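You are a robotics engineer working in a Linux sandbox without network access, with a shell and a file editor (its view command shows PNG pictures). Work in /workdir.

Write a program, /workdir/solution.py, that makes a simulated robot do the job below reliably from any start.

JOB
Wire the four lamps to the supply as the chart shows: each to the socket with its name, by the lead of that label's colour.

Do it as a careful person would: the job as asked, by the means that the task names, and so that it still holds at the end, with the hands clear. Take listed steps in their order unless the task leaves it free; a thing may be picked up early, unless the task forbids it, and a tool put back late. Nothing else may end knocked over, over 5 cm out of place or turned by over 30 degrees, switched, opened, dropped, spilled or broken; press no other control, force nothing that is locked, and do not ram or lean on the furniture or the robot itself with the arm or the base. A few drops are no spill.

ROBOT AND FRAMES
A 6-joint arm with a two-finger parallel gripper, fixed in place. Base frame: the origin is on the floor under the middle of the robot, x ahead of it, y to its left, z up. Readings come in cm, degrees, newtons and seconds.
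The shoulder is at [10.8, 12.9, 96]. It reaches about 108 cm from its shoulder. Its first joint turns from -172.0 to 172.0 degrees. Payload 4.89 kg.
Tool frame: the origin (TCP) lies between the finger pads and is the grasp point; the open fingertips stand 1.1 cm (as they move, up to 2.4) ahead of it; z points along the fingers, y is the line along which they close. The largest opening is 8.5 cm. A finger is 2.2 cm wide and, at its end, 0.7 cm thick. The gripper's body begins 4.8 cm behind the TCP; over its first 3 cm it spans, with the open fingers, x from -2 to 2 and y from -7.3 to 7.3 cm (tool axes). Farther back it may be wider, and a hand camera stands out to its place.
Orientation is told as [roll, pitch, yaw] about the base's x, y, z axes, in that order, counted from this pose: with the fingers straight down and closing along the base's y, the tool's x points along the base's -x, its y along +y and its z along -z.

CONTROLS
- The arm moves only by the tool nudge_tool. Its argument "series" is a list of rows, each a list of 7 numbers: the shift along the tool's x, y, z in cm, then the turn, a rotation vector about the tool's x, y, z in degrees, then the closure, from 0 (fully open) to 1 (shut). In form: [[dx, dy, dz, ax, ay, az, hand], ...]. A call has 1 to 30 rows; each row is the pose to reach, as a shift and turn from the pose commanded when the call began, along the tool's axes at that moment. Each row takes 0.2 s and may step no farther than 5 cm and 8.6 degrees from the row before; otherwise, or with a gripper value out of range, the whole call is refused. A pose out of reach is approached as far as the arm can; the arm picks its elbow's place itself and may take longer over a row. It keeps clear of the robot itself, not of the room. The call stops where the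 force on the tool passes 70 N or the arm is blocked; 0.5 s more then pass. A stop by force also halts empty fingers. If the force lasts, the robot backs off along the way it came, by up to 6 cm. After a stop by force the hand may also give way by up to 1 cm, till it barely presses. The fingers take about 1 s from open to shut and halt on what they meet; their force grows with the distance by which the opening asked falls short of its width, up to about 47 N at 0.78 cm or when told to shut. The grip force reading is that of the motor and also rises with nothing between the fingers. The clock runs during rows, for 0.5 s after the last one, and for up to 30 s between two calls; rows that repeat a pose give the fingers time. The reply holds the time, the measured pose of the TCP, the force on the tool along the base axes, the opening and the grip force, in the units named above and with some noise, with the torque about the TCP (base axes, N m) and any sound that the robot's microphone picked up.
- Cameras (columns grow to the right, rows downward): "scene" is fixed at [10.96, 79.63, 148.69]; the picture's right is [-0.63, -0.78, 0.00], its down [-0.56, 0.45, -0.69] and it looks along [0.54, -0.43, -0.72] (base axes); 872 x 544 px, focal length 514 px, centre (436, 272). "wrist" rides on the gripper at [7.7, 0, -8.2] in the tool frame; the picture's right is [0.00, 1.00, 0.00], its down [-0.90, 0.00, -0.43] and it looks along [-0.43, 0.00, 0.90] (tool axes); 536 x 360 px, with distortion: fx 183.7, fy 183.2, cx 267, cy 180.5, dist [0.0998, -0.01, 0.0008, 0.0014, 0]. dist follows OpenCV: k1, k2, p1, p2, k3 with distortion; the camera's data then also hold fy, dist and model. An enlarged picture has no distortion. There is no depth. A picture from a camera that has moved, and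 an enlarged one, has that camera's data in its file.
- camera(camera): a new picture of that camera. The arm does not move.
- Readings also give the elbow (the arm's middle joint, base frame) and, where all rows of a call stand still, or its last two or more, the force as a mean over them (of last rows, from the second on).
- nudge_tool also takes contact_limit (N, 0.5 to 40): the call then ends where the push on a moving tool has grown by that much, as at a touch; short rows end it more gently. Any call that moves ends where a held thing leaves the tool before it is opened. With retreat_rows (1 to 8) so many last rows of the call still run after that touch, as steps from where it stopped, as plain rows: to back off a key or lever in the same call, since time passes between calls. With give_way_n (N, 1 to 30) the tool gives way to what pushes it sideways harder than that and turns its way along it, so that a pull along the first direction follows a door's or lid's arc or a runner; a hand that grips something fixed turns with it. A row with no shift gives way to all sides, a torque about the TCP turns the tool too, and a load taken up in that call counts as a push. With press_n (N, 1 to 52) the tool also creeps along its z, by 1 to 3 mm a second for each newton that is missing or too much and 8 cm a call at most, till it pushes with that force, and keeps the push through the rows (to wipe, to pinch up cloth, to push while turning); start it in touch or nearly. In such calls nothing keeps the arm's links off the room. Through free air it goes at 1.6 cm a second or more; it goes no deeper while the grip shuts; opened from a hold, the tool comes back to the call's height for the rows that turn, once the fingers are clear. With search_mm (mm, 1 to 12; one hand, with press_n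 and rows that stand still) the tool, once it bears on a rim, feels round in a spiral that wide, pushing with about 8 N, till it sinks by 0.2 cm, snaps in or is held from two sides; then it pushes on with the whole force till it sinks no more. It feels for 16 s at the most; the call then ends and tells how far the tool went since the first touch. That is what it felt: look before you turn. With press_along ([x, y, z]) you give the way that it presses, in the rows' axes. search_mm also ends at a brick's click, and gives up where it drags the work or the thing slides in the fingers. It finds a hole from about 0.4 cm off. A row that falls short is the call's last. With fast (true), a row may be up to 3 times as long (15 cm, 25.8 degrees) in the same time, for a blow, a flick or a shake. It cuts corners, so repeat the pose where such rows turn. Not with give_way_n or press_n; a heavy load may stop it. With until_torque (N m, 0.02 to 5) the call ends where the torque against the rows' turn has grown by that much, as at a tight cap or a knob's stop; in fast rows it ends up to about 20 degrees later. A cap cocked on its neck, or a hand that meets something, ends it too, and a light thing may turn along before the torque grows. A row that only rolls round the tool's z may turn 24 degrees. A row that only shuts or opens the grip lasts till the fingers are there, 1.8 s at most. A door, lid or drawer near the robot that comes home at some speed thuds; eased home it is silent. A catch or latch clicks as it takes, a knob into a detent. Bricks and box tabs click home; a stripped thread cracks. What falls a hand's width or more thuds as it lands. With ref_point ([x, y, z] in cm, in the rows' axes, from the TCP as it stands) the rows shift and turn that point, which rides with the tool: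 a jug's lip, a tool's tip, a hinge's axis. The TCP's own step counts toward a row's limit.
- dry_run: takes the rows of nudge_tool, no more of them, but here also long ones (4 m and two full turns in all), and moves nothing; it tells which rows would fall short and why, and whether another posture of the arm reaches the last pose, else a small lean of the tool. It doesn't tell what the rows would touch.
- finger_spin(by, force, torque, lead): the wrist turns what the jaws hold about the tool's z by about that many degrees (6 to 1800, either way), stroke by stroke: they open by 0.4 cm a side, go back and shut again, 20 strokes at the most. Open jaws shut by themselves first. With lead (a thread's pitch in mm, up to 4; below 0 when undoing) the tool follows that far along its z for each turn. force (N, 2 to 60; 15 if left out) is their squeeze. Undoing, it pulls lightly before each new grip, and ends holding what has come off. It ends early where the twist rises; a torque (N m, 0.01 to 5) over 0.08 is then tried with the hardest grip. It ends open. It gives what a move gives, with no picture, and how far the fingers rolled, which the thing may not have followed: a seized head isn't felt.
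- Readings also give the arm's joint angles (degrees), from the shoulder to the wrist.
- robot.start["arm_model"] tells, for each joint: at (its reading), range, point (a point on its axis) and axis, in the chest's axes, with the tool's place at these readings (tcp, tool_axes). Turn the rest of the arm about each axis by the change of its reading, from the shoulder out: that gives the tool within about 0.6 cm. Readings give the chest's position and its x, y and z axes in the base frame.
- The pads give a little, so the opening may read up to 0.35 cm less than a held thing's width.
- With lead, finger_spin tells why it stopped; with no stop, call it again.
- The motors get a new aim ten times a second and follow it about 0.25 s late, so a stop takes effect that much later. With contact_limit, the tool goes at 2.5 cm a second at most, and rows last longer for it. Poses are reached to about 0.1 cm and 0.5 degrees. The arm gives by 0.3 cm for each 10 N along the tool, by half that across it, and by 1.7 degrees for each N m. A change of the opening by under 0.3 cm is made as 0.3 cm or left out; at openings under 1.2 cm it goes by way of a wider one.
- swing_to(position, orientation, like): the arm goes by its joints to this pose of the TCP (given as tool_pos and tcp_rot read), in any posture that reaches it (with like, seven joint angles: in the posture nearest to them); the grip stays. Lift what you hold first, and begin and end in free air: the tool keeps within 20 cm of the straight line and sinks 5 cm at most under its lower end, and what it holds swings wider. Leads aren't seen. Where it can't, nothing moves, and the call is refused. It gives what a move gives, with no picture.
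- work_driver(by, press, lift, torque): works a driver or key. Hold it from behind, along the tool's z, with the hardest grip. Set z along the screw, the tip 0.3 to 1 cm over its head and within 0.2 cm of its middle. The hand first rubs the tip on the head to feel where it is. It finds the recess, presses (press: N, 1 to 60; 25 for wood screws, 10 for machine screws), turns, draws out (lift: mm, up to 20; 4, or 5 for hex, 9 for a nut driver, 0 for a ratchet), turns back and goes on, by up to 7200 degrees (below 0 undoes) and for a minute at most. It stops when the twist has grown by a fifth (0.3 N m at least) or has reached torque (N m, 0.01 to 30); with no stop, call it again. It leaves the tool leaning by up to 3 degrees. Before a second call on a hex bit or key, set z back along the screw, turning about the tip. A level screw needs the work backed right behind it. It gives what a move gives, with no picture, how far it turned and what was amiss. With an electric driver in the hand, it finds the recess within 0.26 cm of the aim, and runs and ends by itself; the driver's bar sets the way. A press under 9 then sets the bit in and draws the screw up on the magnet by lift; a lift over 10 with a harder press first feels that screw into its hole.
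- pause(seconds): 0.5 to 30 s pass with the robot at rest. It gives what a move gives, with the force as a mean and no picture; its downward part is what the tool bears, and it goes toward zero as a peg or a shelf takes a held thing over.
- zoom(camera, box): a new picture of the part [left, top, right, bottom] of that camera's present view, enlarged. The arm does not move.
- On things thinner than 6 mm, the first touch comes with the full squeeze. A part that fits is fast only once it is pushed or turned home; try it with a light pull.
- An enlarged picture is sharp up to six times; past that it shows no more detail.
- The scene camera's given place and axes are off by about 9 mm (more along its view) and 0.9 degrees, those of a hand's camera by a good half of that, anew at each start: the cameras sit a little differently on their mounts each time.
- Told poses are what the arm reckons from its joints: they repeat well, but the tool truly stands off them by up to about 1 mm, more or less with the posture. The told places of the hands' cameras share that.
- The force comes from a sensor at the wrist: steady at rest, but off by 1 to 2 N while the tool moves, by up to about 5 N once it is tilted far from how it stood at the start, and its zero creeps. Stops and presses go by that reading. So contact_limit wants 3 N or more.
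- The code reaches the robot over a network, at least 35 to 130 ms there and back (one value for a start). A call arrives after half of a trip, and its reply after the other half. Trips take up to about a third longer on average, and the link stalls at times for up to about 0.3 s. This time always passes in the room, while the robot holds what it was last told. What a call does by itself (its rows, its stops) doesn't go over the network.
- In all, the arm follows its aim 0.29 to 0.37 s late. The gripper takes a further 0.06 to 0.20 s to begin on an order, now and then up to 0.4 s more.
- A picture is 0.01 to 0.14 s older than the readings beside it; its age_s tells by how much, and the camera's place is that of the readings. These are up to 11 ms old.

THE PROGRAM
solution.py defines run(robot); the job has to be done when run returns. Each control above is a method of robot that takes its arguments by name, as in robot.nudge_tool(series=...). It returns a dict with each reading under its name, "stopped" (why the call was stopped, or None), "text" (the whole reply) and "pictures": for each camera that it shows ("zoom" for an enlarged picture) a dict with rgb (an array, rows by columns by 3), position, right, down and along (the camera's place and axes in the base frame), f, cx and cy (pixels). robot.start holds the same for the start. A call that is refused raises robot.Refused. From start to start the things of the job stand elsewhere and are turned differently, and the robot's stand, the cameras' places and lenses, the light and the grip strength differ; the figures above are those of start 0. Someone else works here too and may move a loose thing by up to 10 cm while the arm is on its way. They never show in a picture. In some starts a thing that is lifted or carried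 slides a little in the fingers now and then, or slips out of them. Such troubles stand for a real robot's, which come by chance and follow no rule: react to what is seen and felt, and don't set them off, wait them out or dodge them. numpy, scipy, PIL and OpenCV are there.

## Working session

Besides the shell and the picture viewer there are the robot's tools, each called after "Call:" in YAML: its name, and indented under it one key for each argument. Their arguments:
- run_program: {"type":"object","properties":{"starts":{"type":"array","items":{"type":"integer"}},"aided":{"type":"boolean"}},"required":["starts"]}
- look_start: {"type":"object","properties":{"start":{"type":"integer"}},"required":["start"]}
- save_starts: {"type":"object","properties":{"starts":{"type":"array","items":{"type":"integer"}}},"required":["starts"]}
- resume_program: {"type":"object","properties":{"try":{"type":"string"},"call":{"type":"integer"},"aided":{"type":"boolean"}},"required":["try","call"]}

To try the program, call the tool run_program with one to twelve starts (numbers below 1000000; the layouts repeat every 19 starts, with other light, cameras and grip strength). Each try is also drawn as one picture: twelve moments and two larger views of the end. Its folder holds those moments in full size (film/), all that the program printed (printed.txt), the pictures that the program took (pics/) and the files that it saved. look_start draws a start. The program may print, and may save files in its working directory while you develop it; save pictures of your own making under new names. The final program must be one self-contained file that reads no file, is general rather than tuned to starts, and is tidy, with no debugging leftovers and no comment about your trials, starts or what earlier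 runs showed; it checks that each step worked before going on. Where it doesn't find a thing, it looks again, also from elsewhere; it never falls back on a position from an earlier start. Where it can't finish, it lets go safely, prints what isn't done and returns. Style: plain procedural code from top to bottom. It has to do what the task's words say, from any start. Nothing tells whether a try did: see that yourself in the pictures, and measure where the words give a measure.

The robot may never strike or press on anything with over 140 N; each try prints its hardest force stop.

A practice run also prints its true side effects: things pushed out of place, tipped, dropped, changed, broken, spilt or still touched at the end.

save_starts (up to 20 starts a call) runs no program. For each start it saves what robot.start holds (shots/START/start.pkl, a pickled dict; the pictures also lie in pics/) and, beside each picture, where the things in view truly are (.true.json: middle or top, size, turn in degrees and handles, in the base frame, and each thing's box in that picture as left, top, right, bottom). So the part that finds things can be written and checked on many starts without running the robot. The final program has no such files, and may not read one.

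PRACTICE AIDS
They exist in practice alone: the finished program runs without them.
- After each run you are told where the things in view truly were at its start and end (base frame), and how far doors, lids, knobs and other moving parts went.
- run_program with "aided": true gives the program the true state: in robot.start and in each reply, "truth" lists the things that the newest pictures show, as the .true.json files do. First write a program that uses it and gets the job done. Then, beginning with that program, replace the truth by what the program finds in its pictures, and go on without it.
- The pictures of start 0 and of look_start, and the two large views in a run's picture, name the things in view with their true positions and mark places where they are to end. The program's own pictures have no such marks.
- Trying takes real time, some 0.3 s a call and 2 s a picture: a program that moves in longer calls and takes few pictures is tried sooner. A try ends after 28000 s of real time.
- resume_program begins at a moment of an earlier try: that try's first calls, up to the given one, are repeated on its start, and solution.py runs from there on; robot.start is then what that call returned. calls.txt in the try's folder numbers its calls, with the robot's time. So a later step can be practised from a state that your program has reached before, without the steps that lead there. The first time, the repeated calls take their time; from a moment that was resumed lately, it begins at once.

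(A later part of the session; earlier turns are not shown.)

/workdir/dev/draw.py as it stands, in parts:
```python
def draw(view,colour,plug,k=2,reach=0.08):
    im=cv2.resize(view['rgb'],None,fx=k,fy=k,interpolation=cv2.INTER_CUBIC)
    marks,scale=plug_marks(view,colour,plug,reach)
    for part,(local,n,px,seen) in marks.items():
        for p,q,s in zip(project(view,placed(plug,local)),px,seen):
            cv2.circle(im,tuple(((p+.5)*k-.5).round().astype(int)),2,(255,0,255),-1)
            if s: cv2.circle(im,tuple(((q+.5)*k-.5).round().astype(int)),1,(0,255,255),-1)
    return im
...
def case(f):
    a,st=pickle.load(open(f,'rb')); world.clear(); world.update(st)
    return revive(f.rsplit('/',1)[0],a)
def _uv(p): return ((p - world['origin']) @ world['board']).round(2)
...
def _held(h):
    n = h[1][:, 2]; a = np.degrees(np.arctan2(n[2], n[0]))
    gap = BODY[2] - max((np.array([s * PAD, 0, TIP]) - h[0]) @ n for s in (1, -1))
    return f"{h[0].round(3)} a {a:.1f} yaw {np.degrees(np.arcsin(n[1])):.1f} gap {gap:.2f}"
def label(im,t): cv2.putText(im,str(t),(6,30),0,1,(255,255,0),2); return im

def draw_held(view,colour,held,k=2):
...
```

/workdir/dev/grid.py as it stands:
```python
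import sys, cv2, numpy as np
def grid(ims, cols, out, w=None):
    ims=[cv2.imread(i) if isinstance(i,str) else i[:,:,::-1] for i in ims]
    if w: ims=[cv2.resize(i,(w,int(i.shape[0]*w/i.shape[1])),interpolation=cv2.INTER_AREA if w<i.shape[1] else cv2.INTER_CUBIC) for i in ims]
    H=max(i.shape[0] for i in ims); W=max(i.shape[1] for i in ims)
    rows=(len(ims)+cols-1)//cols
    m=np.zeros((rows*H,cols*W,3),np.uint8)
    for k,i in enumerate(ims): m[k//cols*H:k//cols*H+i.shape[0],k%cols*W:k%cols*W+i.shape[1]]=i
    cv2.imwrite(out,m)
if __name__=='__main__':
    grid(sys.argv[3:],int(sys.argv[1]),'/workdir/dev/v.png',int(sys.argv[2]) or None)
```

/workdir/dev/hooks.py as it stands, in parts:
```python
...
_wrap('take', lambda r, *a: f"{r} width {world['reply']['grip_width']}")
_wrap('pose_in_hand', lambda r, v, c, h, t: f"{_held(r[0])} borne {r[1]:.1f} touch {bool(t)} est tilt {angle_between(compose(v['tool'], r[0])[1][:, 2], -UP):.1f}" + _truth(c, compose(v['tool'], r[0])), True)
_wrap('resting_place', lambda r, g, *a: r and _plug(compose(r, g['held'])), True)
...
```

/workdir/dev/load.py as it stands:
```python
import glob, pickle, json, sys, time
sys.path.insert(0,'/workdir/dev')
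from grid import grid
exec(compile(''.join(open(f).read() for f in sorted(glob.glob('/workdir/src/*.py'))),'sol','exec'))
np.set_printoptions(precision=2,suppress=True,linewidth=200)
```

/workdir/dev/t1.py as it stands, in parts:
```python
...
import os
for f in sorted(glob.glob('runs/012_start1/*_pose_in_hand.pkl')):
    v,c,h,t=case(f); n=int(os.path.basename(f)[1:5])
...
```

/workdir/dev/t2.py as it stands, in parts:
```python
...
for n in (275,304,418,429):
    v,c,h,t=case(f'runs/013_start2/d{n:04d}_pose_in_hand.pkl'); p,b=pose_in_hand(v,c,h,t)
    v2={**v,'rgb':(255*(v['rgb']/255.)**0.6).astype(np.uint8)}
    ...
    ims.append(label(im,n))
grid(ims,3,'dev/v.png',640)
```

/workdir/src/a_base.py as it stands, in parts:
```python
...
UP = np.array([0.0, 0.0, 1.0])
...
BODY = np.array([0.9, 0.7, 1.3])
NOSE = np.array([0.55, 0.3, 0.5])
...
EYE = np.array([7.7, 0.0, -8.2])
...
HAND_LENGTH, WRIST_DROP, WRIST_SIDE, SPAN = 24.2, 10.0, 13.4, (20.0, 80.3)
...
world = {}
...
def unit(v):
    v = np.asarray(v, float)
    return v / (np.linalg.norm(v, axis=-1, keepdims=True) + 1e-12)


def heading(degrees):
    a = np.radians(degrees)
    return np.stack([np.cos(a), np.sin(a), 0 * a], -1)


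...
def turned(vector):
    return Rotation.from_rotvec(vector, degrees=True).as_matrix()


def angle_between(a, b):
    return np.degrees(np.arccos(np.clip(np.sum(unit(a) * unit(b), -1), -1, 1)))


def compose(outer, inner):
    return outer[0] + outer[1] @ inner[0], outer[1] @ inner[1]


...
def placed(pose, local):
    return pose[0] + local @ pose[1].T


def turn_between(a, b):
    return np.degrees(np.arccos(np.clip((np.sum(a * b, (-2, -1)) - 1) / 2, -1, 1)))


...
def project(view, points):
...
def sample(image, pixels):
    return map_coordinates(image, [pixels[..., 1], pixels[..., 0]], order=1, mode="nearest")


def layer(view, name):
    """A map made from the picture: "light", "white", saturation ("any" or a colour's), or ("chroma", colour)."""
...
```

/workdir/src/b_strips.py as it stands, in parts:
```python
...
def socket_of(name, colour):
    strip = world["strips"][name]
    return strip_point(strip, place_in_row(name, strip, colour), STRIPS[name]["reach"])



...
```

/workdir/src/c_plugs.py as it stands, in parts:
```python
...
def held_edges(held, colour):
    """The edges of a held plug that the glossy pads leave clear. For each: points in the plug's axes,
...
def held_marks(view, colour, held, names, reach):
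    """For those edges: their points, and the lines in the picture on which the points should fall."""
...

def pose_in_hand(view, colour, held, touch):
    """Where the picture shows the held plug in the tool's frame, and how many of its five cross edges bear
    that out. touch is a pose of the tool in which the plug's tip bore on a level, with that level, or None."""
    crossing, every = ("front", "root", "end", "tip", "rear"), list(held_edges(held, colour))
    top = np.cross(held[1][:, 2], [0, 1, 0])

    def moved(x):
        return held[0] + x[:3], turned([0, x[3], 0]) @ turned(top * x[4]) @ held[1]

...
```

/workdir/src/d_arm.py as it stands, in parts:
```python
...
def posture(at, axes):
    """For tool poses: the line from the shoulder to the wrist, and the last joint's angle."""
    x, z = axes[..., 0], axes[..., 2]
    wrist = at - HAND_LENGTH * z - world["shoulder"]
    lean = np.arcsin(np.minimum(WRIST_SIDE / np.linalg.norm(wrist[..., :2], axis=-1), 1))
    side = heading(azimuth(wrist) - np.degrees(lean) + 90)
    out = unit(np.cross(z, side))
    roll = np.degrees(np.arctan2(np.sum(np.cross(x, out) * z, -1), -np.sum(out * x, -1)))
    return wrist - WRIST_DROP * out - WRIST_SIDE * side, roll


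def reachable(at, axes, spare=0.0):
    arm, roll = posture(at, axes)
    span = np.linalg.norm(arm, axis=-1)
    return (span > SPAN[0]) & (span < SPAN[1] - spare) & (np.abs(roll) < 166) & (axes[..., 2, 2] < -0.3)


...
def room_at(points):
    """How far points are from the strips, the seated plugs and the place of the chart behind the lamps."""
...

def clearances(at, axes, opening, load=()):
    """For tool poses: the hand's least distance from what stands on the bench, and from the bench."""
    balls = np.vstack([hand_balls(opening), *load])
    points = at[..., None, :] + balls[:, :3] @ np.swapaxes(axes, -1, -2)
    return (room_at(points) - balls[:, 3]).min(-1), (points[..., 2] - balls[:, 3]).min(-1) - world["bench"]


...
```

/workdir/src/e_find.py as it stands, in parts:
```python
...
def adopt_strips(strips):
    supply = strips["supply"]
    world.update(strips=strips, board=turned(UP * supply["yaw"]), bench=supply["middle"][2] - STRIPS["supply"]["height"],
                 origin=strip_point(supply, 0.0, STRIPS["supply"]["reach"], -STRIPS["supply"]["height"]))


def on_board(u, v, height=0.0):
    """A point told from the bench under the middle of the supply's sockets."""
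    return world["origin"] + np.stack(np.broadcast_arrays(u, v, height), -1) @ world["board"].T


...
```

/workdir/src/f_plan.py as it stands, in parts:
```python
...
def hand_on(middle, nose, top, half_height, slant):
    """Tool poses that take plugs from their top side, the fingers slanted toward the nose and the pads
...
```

View /workdir/runs/013_start4/film/11_507s.png

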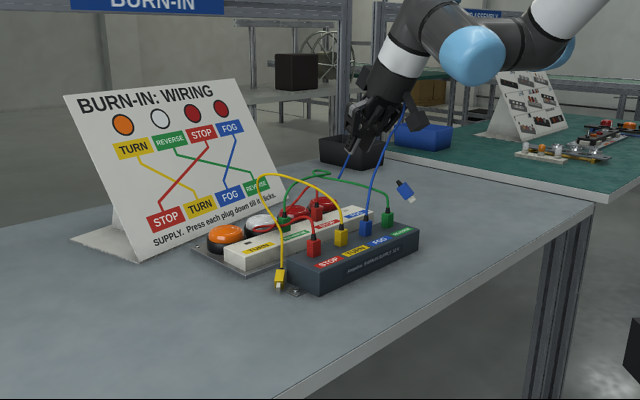

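```bash
cd /workdir && cat > /tmp/p1.py <<'E'
import re
s=open('src/d_arm.py').read()
s=s.replace('''    """For tool poses: the line from the shoulder to the wrist, and the last joint's angle."""''','''    """For tool poses: the line from the shoulder to the forearm's end, the last joint's angle,
    and the line from the shoulder to the bend between forearm and wrist."""''')
s=s.replace("    return wrist - WRIST_DROP * out - WRIST_SIDE * side, roll\n","    return wrist - WRIST_DROP * out - WRIST_SIDE * side, roll, wrist - WRIST_DROP * out\n")
s=s.replace("    arm, roll = posture(at, axes)\n","    arm, roll, _ = posture(at, axes)\n")
s=s.replace('''    points = at[..., None, :] + balls[:, :3] @ np.swapaxes(axes, -1, -2)
    return (room_at(points) - balls[:, 3]).min(-1), (points[..., 2] - balls[:, 3]).min(-1) - world["bench"]
''','''    points = np.concatenate([at[..., None, :] + balls[:, :3] @ np.swapaxes(axes, -1, -2),
                             world["shoulder"] + np.stack(posture(at, axes)[::2], -2)], -2)
    radii = np.r_[balls[:, 3], 7, 7]
    return (room(points) - radii).min(-1), (points[..., 2] - radii).min(-1) - world["bench"]
''')
s=s.replace("def clearances(at, axes, opening, load=()):","def clearances(at, axes, opening, load=(), room=room_at):")
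open('src/d_arm.py','w').write(s)
E
python3 /tmp/p1.py; cat > /tmp/t.py <<'E'
exec(open('/workdir/dev/load.py').read()); exec(open('dev/draw.py').read())
import pickle
L=pickle.load(open('dev/layouts.pkl','rb'))
for st in (0,6,22,23,26,34):
    S=pickle.load(open(f'shots/{st}/start.pkl','rb'))
    world.clear(); world.update(seated={('lamp','red'),('lamp','green')},shoulder=np.add(S["chest position"], S["arm_model"]["point"][0]))
    adopt_strips(L[st]); print('start',st,_uv(world['shoulder']))
    for colour,sg in (('red',-1),('green',1)):
        anchor=socket_of('lamp',colour)
        u, v, turn = np.array(list(product(np.arange(11, 40, 1.0)*sg, np.arange(-12, 8, 1.0), np.arange(-30, 121, 10)*sg))).T
        middle, nose = on_board(u, v, .7), heading(world["strips"]["supply"]["yaw"] - 90 + turn)
        pull=(middle-anchor)*[1,1,0]; d=np.linalg.norm(pull,axis=1); off=angle_between(nose,pull)
        for slant in (60,54,48,42):
            at,ax=hand_on(middle+.4*UP,nose,UP,.7,np.full(len(u),slant))
            room,h=clearances(at,ax,3.4)
            ok=reachable(at+3.5*UP,ax,1)&(room>.8)&(h>-.3)
            out=[]
            for lim in (27,29,31,33):
                k=np.flatnonzero(ok&(d<lim))
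                if len(k):
                    b=k[np.argmin(off[k])]; out.append(f"d<{lim}: n{len(k)} off{off[b]:.0f} ({u[b]:.0f},{v[b]:.0f},{turn[b]:.0f})")
                else: out.append('-')
            print('  ',colour,slant,' | '.join(out))
E
python3 /tmp/t.py
```

```text
start 0 [-15.85 -57.72  22.01]
   red 60 d<27: n9 off75 (-18,-3,20) | d<29: n58 off58 (-11,-12,-90) | d<31: n148 off48 (-22,-4,-10) | d<33: n289 off38 (-24,-5,-20)
   red 54 d<27: n15 off65 (-18,-3,10) | d<29: n82 off50 (-21,-2,-10) | d<31: n198 off42 (-23,-2,-20) | d<33: n417 off12 (-25,-3,-50)
   red 48 d<27: n37 off1 (-22,7,-80) | d<29: n175 off0 (-22,3,-70) | d<31: n421 off0 (-24,2,-70) | d<33: n841 off0 (-24,2,-70)
   red 42 d<27: n135 off0 (-21,3,-70) | d<29: n462 off0 (-21,3,-70) | d<31: n991 off0 (-24,2,-70) | d<33: n1660 off0 (-24,2,-70)
   green 60 - | d<29: n17 off58 (11,-12,90) | d<31: n63 off48 (22,-4,10) | d<33: n141 off32 (22,-8,20)
   green 54 d<27: n13 off65 (18,-3,-10) | d<29: n63 off56 (20,-4,0) | d<31: n144 off44 (21,-6,10) | d<33: n287 off12 (25,-3,50)
   green 48 d<27: n41 off1 (22,7,80) | d<29: n161 off0 (22,3,70) | d<31: n388 off0 (26,7,80) | d<33: n747 off0 (27,1,70)
   green 42 d<27: n155 off0 (21,3,70) | d<29: n456 off0 (18,-6,50) | d<31: n983 off0 (19,-7,50) | d<33: n1587 off0 (27,1,70)
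start 6 [  7.44 -68.15  22.  ]
   red 60 d<27: n7 off76 (-11,-10,-110) | d<29: n32 off58 (-11,-12,-90) | d<31: n71 off52 (-15,-12,-90) | d<33: n126 off32 (-22,-8,-20)
   red 54 d<27: n7 off76 (-11,-10,-110) | d<29: n33 off58 (-11,-12,-90) | d<31: n80 off52 (-15,-12,-90) | d<33: n201 off6 (-26,-1,-60)
   red 48 d<27: n13 off2 (-22,7,-80) | d<29: n81 off0 (-22,3,-70) | d<31: n246 off0 (-26,7,-80) | d<33: n563 off0 (-26,7,-80)
   red 42 d<27: n84 off0 (-21,3,-70) | d<29: n324 off0 (-18,-6,-50) | d<31: n783 off0 (-26,7,-80) | d<33: n1339 off0 (-26,7,-80)
   green 60 d<27: n7 off76 (11,-10,110) | d<29: n37 off58 (11,-12,90) | d<31: n98 off51 (20,-7,0) | d<33: n187 off40 (21,-9,10)
   green 54 d<27: n7 off76 (11,-10,110) | d<29: n48 off58 (11,-12,90) | d<31: n129 off42 (23,-2,20) | d<33: n293 off12 (25,-3,50)
   green 48 d<27: n17 off2 (22,7,80) | d<29: n114 off0 (22,3,70) | d<31: n330 off0 (26,7,80) | d<33: n694 off0 (26,7,80)
   green 42 d<27: n105 off0 (21,3,70) | d<29: n390 off0 (21,3,70) | d<31: n900 off0 (26,7,80) | d<33: n1517 off0 (26,7,80)
start 22 [-14.43 -61.72  21.99]
   red 60 d<27: n9 off75 (-18,-3,20) | d<29: n59 off58 (-11,-12,-90) | d<31: n153 off48 (-22,-4,-10) | d<33: n296 off33 (-22,-7,-20)
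   red 54 d<27: n13 off65 (-18,-3,10) | d<29: n82 off50 (-21,-2,-10) | d<31: n197 off45 (-21,-5,-10) | d<33: n416 off6 (-26,-1,-60)
   red 48 d<27: n36 off2 (-22,7,-80) | d<29: n175 off0 (-22,3,-70) | d<31: n422 off0 (-22,3,-70) | d<33: n834 off0 (-27,7,-80)
   red 42 d<27: n146 off1 (-21,3,-70) | d<29: n474 off0 (-18,-6,-50) | d<31: n1006 off0 (-18,-6,-50) | d<33: n1673 off0 (-18,-6,-50)
   green 60 - | d<29: n8 off59 (11,-12,90) | d<31: n32 off51 (20,-7,0) | d<33: n85 off33 (22,-7,20)
   green 54 d<27: n5 off80 (13,-8,120) | d<29: n41 off50 (21,-2,10) | d<31: n115 off45 (21,-5,10) | d<33: n240 off6 (26,-1,60)
   green 48 d<27: n18 off2 (22,7,80) | d<29: n123 off0 (22,3,70) | d<31: n326 off0 (22,3,70) | d<33: n676 off0 (27,7,80)
   green 42 d<27: n115 off1 (21,3,70) | d<29: n421 off0 (22,3,70) | d<31: n905 off0 (22,3,70) | d<33: n1509 off0 (27,7,80)
start 23 [  4.47 -58.14  21.99]
   red 60 d<27: n9 off75 (-18,-3,20) | d<29: n59 off58 (-11,-12,-90) | d<31: n151 off48 (-22,-4,-10) | d<33: n284 off33 (-22,-7,-20)
   red 54 d<27: n13 off65 (-18,-3,10) | d<29: n82 off50 (-21,-2,-10) | d<31: n199 off42 (-23,-2,-20) | d<33: n411 off6 (-26,-1,-60)
   red 48 d<27: n37 off2 (-22,7,-80) | d<29: n170 off0 (-22,3,-70) | d<31: n415 off0 (-22,3,-70) | d<33: n824 off0 (-22,3,-70)
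   red 42 d<27: n148 off1 (-21,3,-70) | d<29: n462 off0 (-18,-6,-50) | d<31: n999 off0 (-18,-6,-50) | d<33: n1658 off0 (-18,-6,-50)
   green 60 d<27: n9 off75 (18,-3,-20) | d<29: n62 off59 (11,-12,90) | d<31: n157 off47 (22,-4,10) | d<33: n288 off33 (22,-7,20)
   green 54 d<27: n14 off65 (18,-3,-10) | d<29: n84 off57 (20,-3,0) | d<31: n198 off45 (21,-5,10) | d<33: n415 off0 (27,1,70)
   green 48 d<27: n44 off2 (22,7,80) | d<29: n181 off0 (22,3,70) | d<31: n425 off0 (25,2,70) | d<33: n858 off0 (25,2,70)
   green 42 d<27: n159 off1 (21,3,70) | d<29: n490 off0 (22,3,70) | d<31: n1015 off0 (25,2,70) | d<33: n1704 off0 (25,2,70)
start 26 [-11.61 -51.16  22.  ]
   red 60 d<27: n9 off75 (-18,-3,20) | d<29: n59 off58 (-11,-12,-90) | d<31: n153 off48 (-22,-4,-10) | d<33: n292 off33 (-22,-7,-20)
   red 54 d<27: n13 off65 (-18,-3,10) | d<29: n82 off50 (-21,-2,-10) | d<31: n199 off42 (-23,-2,-20) | d<33: n414 off6 (-26,-1,-60)
   red 48 d<27: n36 off2 (-22,7,-80) | d<29: n169 off0 (-22,3,-70) | d<31: n422 off0 (-22,3,-70) | d<33: n828 off0 (-27,7,-80)
   red 42 d<27: n143 off1 (-21,3,-70) | d<29: n452 off0 (-22,3,-70) | d<31: n993 off0 (-22,3,-70) | d<33: n1653 off0 (-27,7,-80)
   green 60 d<27: n4 off75 (18,-3,-20) | d<29: n35 off59 (11,-12,90) | d<31: n105 off48 (22,-4,10) | d<33: n215 off33 (22,-7,20)
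   green 54 d<27: n16 off65 (18,-3,-10) | d<29: n78 off57 (20,-3,0) | d<31: n178 off44 (24,-1,20) | d<33: n356 off0 (27,1,70)
   green 48 d<27: n45 off2 (22,7,80) | d<29: n177 off0 (22,3,70) | d<31: n412 off0 (22,3,70) | d<33: n792 off0 (27,7,80)
   green 42 d<27: n154 off1 (21,3,70) | d<29: n478 off0 (22,3,70) | d<31: n991 off0 (22,3,70) | d<33: n1620 off0 (27,7,80)
start 34 [-16.02 -62.47  21.98]
   red 60 d<27: n6 off81 (-13,-8,-120) | d<29: n49 off64 (-19,-4,10) | d<31: n130 off52 (-20,-6,0) | d<33: n267 off33 (-22,-7,-20)
   red 54 d<27: n14 off66 (-18,-2,10) | d<29: n74 off57 (-20,-3,0) | d<31: n185 off41 (-23,-2,-20) | d<33: n393 off8 (-27,3,-80)
   red 48 d<27: n46 off3 (-22,7,-80) | d<29: n170 off0 (-23,3,-70) | d<31: n410 off0 (-23,3,-70) | d<33: n812 off0 (-23,3,-70)
   red 42 d<27: n158 off1 (-21,4,-70) | d<29: n444 off0 (-23,3,-70) | d<31: n953 off0 (-23,3,-70) | d<33: n1627 off0 (-23,3,-70)
   green 60 - | d<29: n4 off59 (11,-12,90) | d<31: n16 off54 (14,-12,90) | d<33: n48 off33 (22,-7,20)
   green 54 d<27: n4 off81 (13,-8,120) | d<29: n30 off59 (11,-12,90) | d<31: n83 off44 (21,-5,10) | d<33: n178 off5 (26,-1,60)
   green 48 d<27: n19 off3 (22,7,80) | d<29: n102 off0 (23,3,70) | d<31: n302 off0 (23,3,70) | d<33: n615 off0 (23,3,70)
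   green 42 d<27: n101 off1 (21,4,70) | d<29: n356 off0 (23,3,70) | d<31: n843 off0 (23,3,70) | d<33: n1395 off0 (23,3,70)
```

```bash
cd /workdir && cp -r src dev/src_bak1 && cat > /tmp/p2.py <<'E'
s=open('src/c_plugs.py').read()
i=s.index("def pose_in_hand(")
s=s[:i]+'''def slid_poses(view, colour, held):
    """The likeliest poses of a held plug that may have slid far and pitched between the pads."""
    ray = unit((held[0] - EYE) * [1, 0, 1])
    x = np.array(list(product(np.arange(-1.1, 1.11, 0.04), np.arange(-0.9, 0.91, 0.1), np.arange(-32, 33, 2.0))))
    at = held[0] + np.outer(x[:, 0], np.cross([0, 1, 0], ray)) + np.outer(x[:, 1], ray)
    axes = turned(np.outer(x[:, 2], [0, 1, 0])) @ held[1]
    score, edges = -0.3 * np.linalg.norm(x / [1, 1, 30], axis=1), held_edges(held, colour)
    steps = {"front": (colour, 0.3), "root": (colour, 0.3), "rear": (colour, 0.3), "end": (colour, -0.3),
             "tip": ("white", 25)}
    for name, (shown_by, full) in steps.items():
        local, out, radius = edges[name][:3]
        inner, outer = (sample(layer(view, shown_by), project(view, placed(view["tool"], at[:, None] + (
            local + (radius + side) * out) @ np.swapaxes(axes, 1, 2)))) for side in (-0.08, 0.08))
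        fall = (inner - outer) / full
        score += np.clip(np.abs(fall) if name == "tip" else fall, 0, 1).mean(1)
    best = []
    for i in np.argsort(-score)[:500]:
        if all(np.linalg.norm((x[i] - x[j]) / [0.15, 0.5, 8]) > 1 for j in best):
            best.append(i)
    return [(at[i], axes[i]) for i in best[:3]]


def fit_held(view, colour, held, touch):
    """Refine a held plug's pose; also gives how many of its five cross edges bear that out."""
    crossing, every = ("front", "root", "end", "tip", "rear"), list(held_edges(held, colour))
    top = np.cross(held[1][:, 2], [0, 1, 0])

    def moved(x):
        return held[0] + x[:3], turned([0, x[3], 0]) @ turned(top * x[4]) @ held[1]

    def gaps(x, marks):
        plug = compose(view["tool"], moved(x))
        return {name: np.sum((project(view, placed(plug, local)) - pixels) * normals, -1)
                for name, (local, normals, pixels) in marks.items()}

    def misses(x, marks, blur):
        off = np.concatenate([gap / (blur + 0.04 * (name not in crossing)) for name, gap in gaps(x, marks).items()])
        sunk = placed(compose(touch[0], moved(x)), UP * (BODY[2] + 2 * NOSE[2]))[2] - touch[1] if touch else 0
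        return np.r_[0.5 * off / (1 + off ** 2) ** 0.35, x / [0.2, 0.1, 0.2, 5, 1.5], sunk / 0.03]

    x = np.zeros(5)
    for reach in (0.2, 0.12, 0.06):
        marks = held_marks(view, colour, moved(x), every, reach)
        x = least_squares(misses, x, args=(marks, 0.2 * reach), x_scale=[1, 1, 1, 30, 30], max_nfev=12).x
    off = gaps(x, held_marks(view, colour, moved(x), crossing, 0.06))
    return moved(x), sum(np.sum(np.sort(np.exp(-(gap / 0.03) ** 2))[-2:]) / 2 for gap in off.values())


def pose_in_hand(view, colour, held, touch):
    """Where the picture shows the held plug in the tool's frame, and how many of its five cross edges bear
    that out. touch is a pose of the tool in which the plug's tip bore on a level, with that level, or None."""
    fits = [fit_held(view, colour, held, touch)]
    if fits[0][1] < 4.6:
        fits += [fit_held(view, colour, guess, touch) for guess in slid_poses(view, colour, held)]
    return max(fits, key=lambda fit: fit[1] - 0.5 * np.hypot(np.linalg.norm(fit[0][0] - held[0]),
                                                             turn_between(fit[0][1], held[1]) / 25))
'''
open('src/c_plugs.py','w').write(s)
E
python3 /tmp/p2.py; cat > /tmp/t.py <<'E'
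exec(open('/workdir/dev/load.py').read()); exec(open('dev/draw.py').read())
import re
ims=[]
for run in ('runs/013_start2','runs/013_start4','runs/012_start1'):
    log=open(run+'/printed.txt').read()
    for f in sorted(glob.glob(run+'/d*_pose_in_hand.pkl')):
        a=case(f); n=int(f.split('/d')[-1][:4])
        if len(a)!=4: continue
        t=time.time(); h,b=pose_in_hand(*a); t=time.time()-t
        m=re.search(r'\[ *%d [^\n]*pose_in_hand -> ([^\n]*)'%n,log)
        old=m.group(1) if m else ''
        print(run[-6:],n,a[1],_held(h),f'borne {b:.1f} tilt {angle_between(compose(a[0]["tool"], h)[1][:, 2], -UP):.1f} {t:.1f}s || old',old[old.find(' a '):].replace('touch ','').replace('est tilt','et'))
        if b<4.2 or turn_between(h[1],a[2][1])>8: ims.append(label(draw_held(a[0],a[1],h)[0],f'{n} {b:.1f}'))
grid(ims[:12],4,'dev/v.png',480)
E
python3 /tmp/t.py
```

```text
start2 222 red [-0.58  0.02  2.17] a 59.6 yaw 0.3 gap 0.23 borne 5.0 tilt 90.0 0.2s || old  a 59.6 yaw 0.3 gap 0.23 borne 5.0 False et 90.0 | err [-0.    0.04  0.02] tilt 90 
start2 226 red [-0.6   0.01  2.2 ] a 58.6 yaw -0.1 gap 0.22 borne 4.8 tilt 1.2 0.2s || old  a 58.6 yaw -0.1 gap 0.22 borne 4.8 False et 1.2 | err [0.07 0.07 0.08] tilt 1 
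start2 270 green [-0.81  0.02  2.35] a 61.9 yaw 0.2 gap 0.33 borne 4.9 tilt 90.1 0.2s || old  a 61.9 yaw 0.2 gap 0.33 borne 4.9 False et 90.1 | err [ 0.05  0.04 -0.02] tilt 90 
start2 275 green [-0.89  0.02  2.47] a 36.0 yaw -0.3 gap -0.29 borne 4.6 tilt 26.0 1.2s || old  a 58.8 yaw -0.3 gap 0.14 borne 2.0 False et 3.3 | err [0.04 0.21 0.23] tilt 23 
start2 285 green [-0.9   0.01  2.48] a 37.3 yaw -0.4 gap -0.26 borne 3.9 tilt 21.5 1.5s || old  a 56.3 yaw -0.3 gap 0.12 borne 2.0 True et 2.5 | err [0.04 0.04 0.16] tilt 20 
start2 293 green [-0.91  0.01  2.48] a 37.7 yaw -0.4 gap -0.26 borne 3.5 tilt 18.8 1.7s || old  a 54.6 yaw -0.1 gap 0.09 borne 2.0 True et 2.0 | err [0.09 0.03 0.1 ] tilt 18 
start2 304 green [-0.9   0.02  2.45] a 37.0 yaw -0.3 gap -0.28 borne 3.9 tilt 17.5 1.3s || old  a 48.0 yaw -0.3 gap -0.05 borne 3.0 True et 6.6 | err [ 0.01 -0.08  0.04] tilt 16 
start2 323 green [-0.66  0.02  2.22] a 61.2 yaw -0.1 gap 0.26 borne 4.9 tilt 89.9 0.2s || old  a 61.2 yaw -0.1 gap 0.26 borne 4.9 False et 89.9 | err [ 0.06  0.   -0.  ] tilt 90 
start2 328 green [-0.65  0.01  2.18] a 60.9 yaw -0.7 gap 0.24 borne 4.7 tilt 0.6 0.2s || old  a 60.9 yaw -0.7 gap 0.24 borne 4.7 False et 0.6 | err [ 0.1  -0.01  0.06] tilt 0 
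start2 339 green [-0.66  0.01  2.19] a 60.7 yaw -0.7 gap 0.23 borne 4.7 tilt 0.6 0.2s || old  a 60.7 yaw -0.7 gap 0.23 borne 4.7 True et 0.6 | err [ 0.02 -0.03  0.05] tilt 0 
start2 350 green [-0.68  0.02  2.2 ] a 60.4 yaw -0.6 gap 0.22 borne 4.5 tilt 0.4 1.1s || old  a 60.7 yaw -0.6 gap 0.21 borne 4.5 True et 0.1 | err [ 0.04 -0.04  0.09] tilt 0 
start2 359 green [-0.66  0.01  2.17] a 60.6 yaw -0.6 gap 0.21 borne 4.6 tilt 0.2 1.1s || old  a 60.6 yaw -0.6 gap 0.21 borne 4.6 True et 0.2 | err [0.01 0.01 0.1 ] tilt 0 
start2 369 green [-0.62  0.01  2.1 ] a 61.1 yaw -0.6 gap 0.18 borne 4.3 tilt 0.3 1.0s || old  a 61.6 yaw -0.6 gap 0.17 borne 4.0 True et 0.7 | err [0.02 0.14 0.16] tilt 0 
start2 378 green [-0.64  0.01  2.13] a 61.0 yaw -0.5 gap 0.19 borne 4.7 tilt 0.8 0.3s || old  a 61.0 yaw -0.5 gap 0.19 borne 4.7 True et 0.8 | err [0.05 0.07 0.03] tilt 1 
start2 387 green [-0.69  0.01  2.19] a 60.5 yaw -0.5 gap 0.21 borne 4.6 tilt 0.8 0.2s || old  a 60.5 yaw -0.5 gap 0.21 borne 4.6 True et 0.8 | err [ 0.02 -0.    0.06] tilt 1 
start2 413 green [-0.05  0.02  1.92] a 61.5 yaw -0.0 gap 0.30 borne 4.7 tilt 72.2 0.2s || old  a 61.5 yaw -0.0 gap 0.30 borne 4.7 False et 72.2 | err [0.03 0.01 0.  ] tilt 73 
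start2 418 green [0.24 0.01 2.14] a 52.9 yaw -0.2 gap 0.55 borne 4.7 tilt 8.5 1.7s || old  a 70.5 yaw -0.2 gap 0.54 borne 2.5 False et 9.0 | err [0.31 0.05 0.32] tilt 8 
start2 429 green [0.16 0.01 2.25] a 51.6 yaw -0.1 gap 0.58 borne 3.8 tilt 18.9 1.7s || old  a 66.2 yaw -0.1 gap 0.63 borne 2.8 True et 4.3 | err [0.53 0.04 0.02] tilt 17 
start2 439 green [0.23 0.01 2.13] a 53.1 yaw -0.0 gap 0.54 borne 4.3 tilt 12.9 1.6s || old  a 66.2 yaw -0.5 gap 0.61 borne 3.0 True et 0.7 | err [ 0.45 -0.    0.15] tilt 13 
start2 449 green [-0.28 -0.    2.41] a 66.6 yaw -0.5 gap 0.74 borne 3.1 tilt 0.4 1.4s || old  a 66.6 yaw -0.5 gap 0.74 borne 3.2 True et 0.5 | err [ 0.72 -0.04 -0.1 ] tilt 13 
start2 460 green [-0.3  -0.    2.43] a 66.7 yaw -0.4 gap 0.75 borne 3.2 tilt 0.5 1.2s || old  a 66.6 yaw -0.4 gap 0.75 borne 3.2 True et 0.5 | err [ 0.69  0.   -0.01] tilt 14 
start2 471 green [-0.33 -0.    2.4 ] a 67.4 yaw -0.5 gap 0.72 borne 3.4 tilt 0.7 1.1s || old  a 67.3 yaw -0.5 gap 0.72 borne 3.4 True et 0.7 | err [ 0.83  0.01 -0.01] tilt 14 
start2 482 green [-0.49  0.    2.46] a 70.8 yaw -0.3 gap 0.81 borne 2.9 tilt 3.7 1.0s || old  a 70.8 yaw -0.3 gap 0.81 borne 2.9 True et 3.7 | err [0.94 0.1  0.05] tilt 14 
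start2 493 green [-0.49  0.01  2.45] a 70.8 yaw -0.3 gap 0.79 borne 2.0 tilt 0.3 1.1s || old  a 70.8 yaw -0.3 gap 0.79 borne 2.0 True et 0.3 | err [ 0.87  0.02 -0.07] tilt 18 
start2 597 green [-1.01  0.05  2.46] a 60.1 yaw -0.3 gap 0.27 borne 4.7 tilt 89.8 0.2s || old  a 60.1 yaw -0.3 gap 0.27 borne 4.7 False et 89.8 | err [-0.02  0.03  0.04] tilt 90 
start2 601 green [-1.04  0.04  2.48] a 59.0 yaw -0.9 gap 0.24 borne 4.9 tilt 1.5 0.2s || old  a 59.0 yaw -0.9 gap 0.24 borne 4.9 False et 1.5 | err [0.1  0.09 0.06] tilt 1 
start2 610 green [-1.    0.03  2.42] a 59.2 yaw -0.9 gap 0.22 borne 4.8 tilt 0.2 1.3s || old  a 59.7 yaw -0.9 gap 0.21 borne 4.5 True et 0.8 | err [ 0.13 -0.03  0.16] tilt 1 (1.1s)
start2 621 green [-1.02  0.03  2.46] a 58.5 yaw -0.9 gap 0.21 borne 4.9 tilt 1.2 0.2s || old  a 58.5 yaw -0.9 gap 0.21 borne 4.9 True et 1.2 | err [0.09 0.04 0.12] tilt 1 
start2 632 green [-1.03  0.02  2.48] a 57.6 yaw -0.6 gap 0.19 borne 5.0 tilt 1.0 0.1s || old  a 57.6 yaw -0.6 gap 0.19 borne 5.0 True et 1.0 | err [0.03 0.09 0.01] tilt 1 
start2 643 green [-1.02  0.02  2.45] a 57.5 yaw -0.6 gap 0.17 borne 4.9 tilt 0.4 0.1s || old  a 57.5 yaw -0.6 gap 0.17 borne 4.9 True et 0.4 | err [0.08 0.12 0.01] tilt 1 
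start2 654 green [-1.03  0.02  2.46] a 57.2 yaw -0.5 gap 0.17 borne 5.0 tilt 0.2 0.2s || old  a 57.2 yaw -0.5 gap 0.17 borne 5.0 True et 0.2 | err [0.08 0.11 0.08] tilt 1 
start2 665 green [-1.01  0.02  2.43] a 56.7 yaw -0.3 gap 0.14 borne 4.9 tilt 0.2 0.2s || old  a 56.7 yaw -0.3 gap 0.14 borne 4.9 True et 0.2 | err [0.08 0.03 0.08] tilt 1 
start2 674 green [-1.01  0.02  2.43] a 56.9 yaw -0.3 gap 0.14 borne 4.9 tilt 0.2 0.2s || old  a 56.9 yaw -0.3 gap 0.14 borne 4.9 True et 0.2 | err [0.1  0.07 0.05] tilt 0 
start2 698 green [-0.39  0.03  2.13] a 60.0 yaw 0.5 gap 0.30 borne 4.8 tilt 63.6 0.2s || old  a 60.0 yaw 0.5 gap 0.30 borne 4.8 False et 63.6 | err [-0.01 -0.    0.02] tilt 64 
start2 702 green [-0.38  0.01  2.12] a 59.2 yaw 0.2 gap 0.27 borne 5.0 tilt 1.0 0.1s || old  a 59.2 yaw 0.2 gap 0.27 borne 5.0 False et 1.0 | err [0.02 0.1  0.09] tilt 0 
start2 918 yellow [-0.6   0.03  2.27] a 60.6 yaw 0.4 gap 0.32 borne 5.0 tilt 89.5 0.1s || old  a 60.6 yaw 0.4 gap 0.32 borne 5.0 False et 89.5 | err [0.03 0.02 0.06] tilt 90 
start2 922 yellow [-0.62  0.02  2.28] a 59.2 yaw -0.0 gap 0.29 borne 5.0 tilt 1.5 0.1s || old  a 59.2 yaw -0.0 gap 0.29 borne 5.0 False et 1.5 | err [-0.01  0.1   0.02] tilt 1 
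start2 967 blue [-0.67  0.02  2.13] a 65.2 yaw 0.5 gap 0.29 borne 4.9 tilt 89.9 0.2s || old  a 65.2 yaw 0.5 gap 0.29 borne 4.9 False et 89.9 | err [0.05 0.13 0.04] tilt 90 
start2 972 blue [-0.56  0.01  2.35] a 69.9 yaw -0.2 gap 0.65 borne 4.8 tilt 4.5 0.2s || old  a 70.0 yaw -0.2 gap 0.65 borne 4.7 False et 4.5 | err [0.09 0.11 0.15] tilt 4 
start2 999 blue [-0.31  0.    2.29] a 50.7 yaw -0.9 gap 0.30 borne 5.0 tilt 86.5 0.1s || old  a 50.7 yaw -0.9 gap 0.30 borne 5.0 False et 86.5 | err [0.1  0.04 0.04] tilt 87 
start2 1003 blue [-0.29  0.01  2.28] a 48.0 yaw -1.0 gap 0.26 borne 3.0 tilt 3.1 1.2s || old  a 48.0 yaw -1.0 gap 0.26 borne 3.0 False et 3.1 | err [0.03 0.09 0.1 ] tilt 1 
start2 1012 blue [-0.32  0.    2.29] a 50.1 yaw -1.2 gap 0.28 borne 2.3 tilt 2.1 1.1s || old  a 50.1 yaw -1.2 gap 0.28 borne 2.3 True et 2.1 | err [0.03 0.04 0.04] tilt 2 
start4 29 red [-0.53  0.04  2.22] a 60.3 yaw -0.1 gap 0.31 borne 5.0 tilt 89.2 0.2s || old  a 60.3 yaw -0.1 gap 0.31 borne 5.0 False et 89.2 | err [0.03 0.06 0.1 ] tilt 90 
start4 33 red [-0.54  0.03  2.22] a 60.2 yaw -0.2 gap 0.31 borne 4.7 tilt 0.4 0.2s || old  a 60.2 yaw -0.2 gap 0.31 borne 4.7 False et 0.4 | err [ 0.02 -0.01  0.08] tilt 2 
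start4 71 red [-0.34  0.04  2.12] a 60.2 yaw 0.3 gap 0.32 borne 4.9 tilt 89.5 0.2s || old  a 60.2 yaw 0.3 gap 0.32 borne 4.9 False et 89.5 | err [0.05 0.1  0.08] tilt 90 
start4 75 red [-0.42  0.02  2.19] a 59.8 yaw -0.2 gap 0.33 borne 4.4 tilt 0.6 0.9s || old  a 59.8 yaw -0.2 gap 0.33 borne 4.4 False et 0.6 | err [0.09 0.   0.11] tilt 1 
start4 117 green [-0.61  0.03  2.22] a 59.3 yaw -0.2 gap 0.25 borne 4.9 tilt 89.4 0.2s || old  a 59.3 yaw -0.2 gap 0.25 borne 4.9 False et 89.4 | err [0.13 0.02 0.13] tilt 90 
start4 121 green [-0.65  0.04  2.26] a 58.4 yaw -0.1 gap 0.24 borne 4.7 tilt 0.8 0.2s || old  a 58.5 yaw -0.4 gap 0.24 borne 4.7 False et 0.8 | err [0.08 0.05 0.02] tilt 1 
start4 186 green [-0.68  0.04  2.39] a 56.2 yaw 0.1 gap 0.27 borne 4.9 tilt 88.5 0.2s || old  a 56.2 yaw 0.1 gap 0.27 borne 4.9 False et 88.5 | err [0.02 0.04 0.12] tilt 89 
start4 190 green [-0.69  0.04  2.4 ] a 55.1 yaw -0.2 gap 0.25 borne 4.9 tilt 1.1 0.1s || old  a 55.1 yaw -0.2 gap 0.25 borne 4.9 False et 1.1 | err [0.06 0.02 0.05] tilt 1 
start4 235 yellow [-0.48  0.03  2.19] a 60.5 yaw -0.1 gap 0.31 borne 5.0 tilt 89.3 0.2s || old  a 60.5 yaw -0.1 gap 0.31 borne 5.0 False et 89.3 | err [0.03 0.03 0.1 ] tilt 90 
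start4 239 yellow [-0.5   0.03  2.19] a 60.4 yaw -0.2 gap 0.30 borne 4.8 tilt 0.2 0.2s || old  a 60.4 yaw -0.2 gap 0.30 borne 4.8 False et 0.2 | err [ 0.01 -0.01  0.07] tilt 1 
start4 266 yellow [-0.57  0.03  2.17] a 60.2 yaw 0.1 gap 0.25 borne 4.9 tilt 87.0 0.2s || old  a 60.2 yaw 0.1 gap 0.25 borne 4.9 False et 87.0 | err [ 0.09 -0.05  0.16] tilt 88 
start4 270 yellow [-0.57  0.03  2.2 ] a 56.3 yaw -0.2 gap 0.19 borne 5.0 tilt 3.8 0.2s || old  a 56.3 yaw -0.2 gap 0.19 borne 5.0 False et 3.8 | err [-0.01 -0.05  0.08] tilt 4 
start4 312 blue [-0.51  0.04  2.29] a 60.2 yaw 0.5 gap 0.38 borne 4.9 tilt 89.5 0.1s || old  a 60.3 yaw 0.5 gap 0.38 borne 4.9 False et 89.5 | err [0.03 0.04 0.1 ] tilt 90 
start4 316 blue [-0.55  0.03  2.34] a 59.2 yaw 0.6 gap 0.38 borne 4.8 tilt 1.5 0.2s || old  a 59.2 yaw 0.6 gap 0.38 borne 4.8 False et 1.5 | err [ 0.08 -0.01  0.09] tilt 2 
start4 344 blue [-0.37  0.03  2.25] a 54.5 yaw 0.2 gap 0.30 borne 5.0 tilt 87.1 0.2s || old  a 54.5 yaw 0.2 gap 0.30 borne 5.0 False et 87.1 | err [0.12 0.02 0.17] tilt 88 
start4 348 blue [-0.4   0.03  2.28] a 53.4 yaw 0.5 gap 0.29 borne 4.9 tilt 1.3 0.1s || old  a 53.4 yaw 0.5 gap 0.29 borne 4.9 False et 1.3 | err [ 0.04 -0.04  0.09] tilt 2 Traceback (most recent call last):
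  File "/tmp/t.py", line 9, in <module>
    t=time.time(); h,b=pose_in_hand(*a); t=time.time()-t
                       ~~~~~~~~~~~~^^^^
  File "sol", line 622, in pose_in_hand
  File "sol", line 614, in fit_held
    return func(*args, **kwargs)
    vector_fun = VectorFunction(
        fun_wrapped,
    ...<6 lines>...
        workers=workers
    )
    self._update_fun()
    ~~~~~~~~~~~~~~~~^^
    self.f = self.fun_wrapped(xp_copy(self.x))
             ~~~~~~~~~~~~~~~~^^^^^^^^^^^^^^^^^
    return np.atleast_1d(self.fun(x))
                         ~~~~~~~~^^^
    return self.f(x, *self.args, **self.kwargs)
           ~~~~~~^^^^^^^^^^^^^^^^^^^^^^^^^^^^^^
  File "sol", line 608, in misses
TypeError: 'float' object is not subscriptable
```

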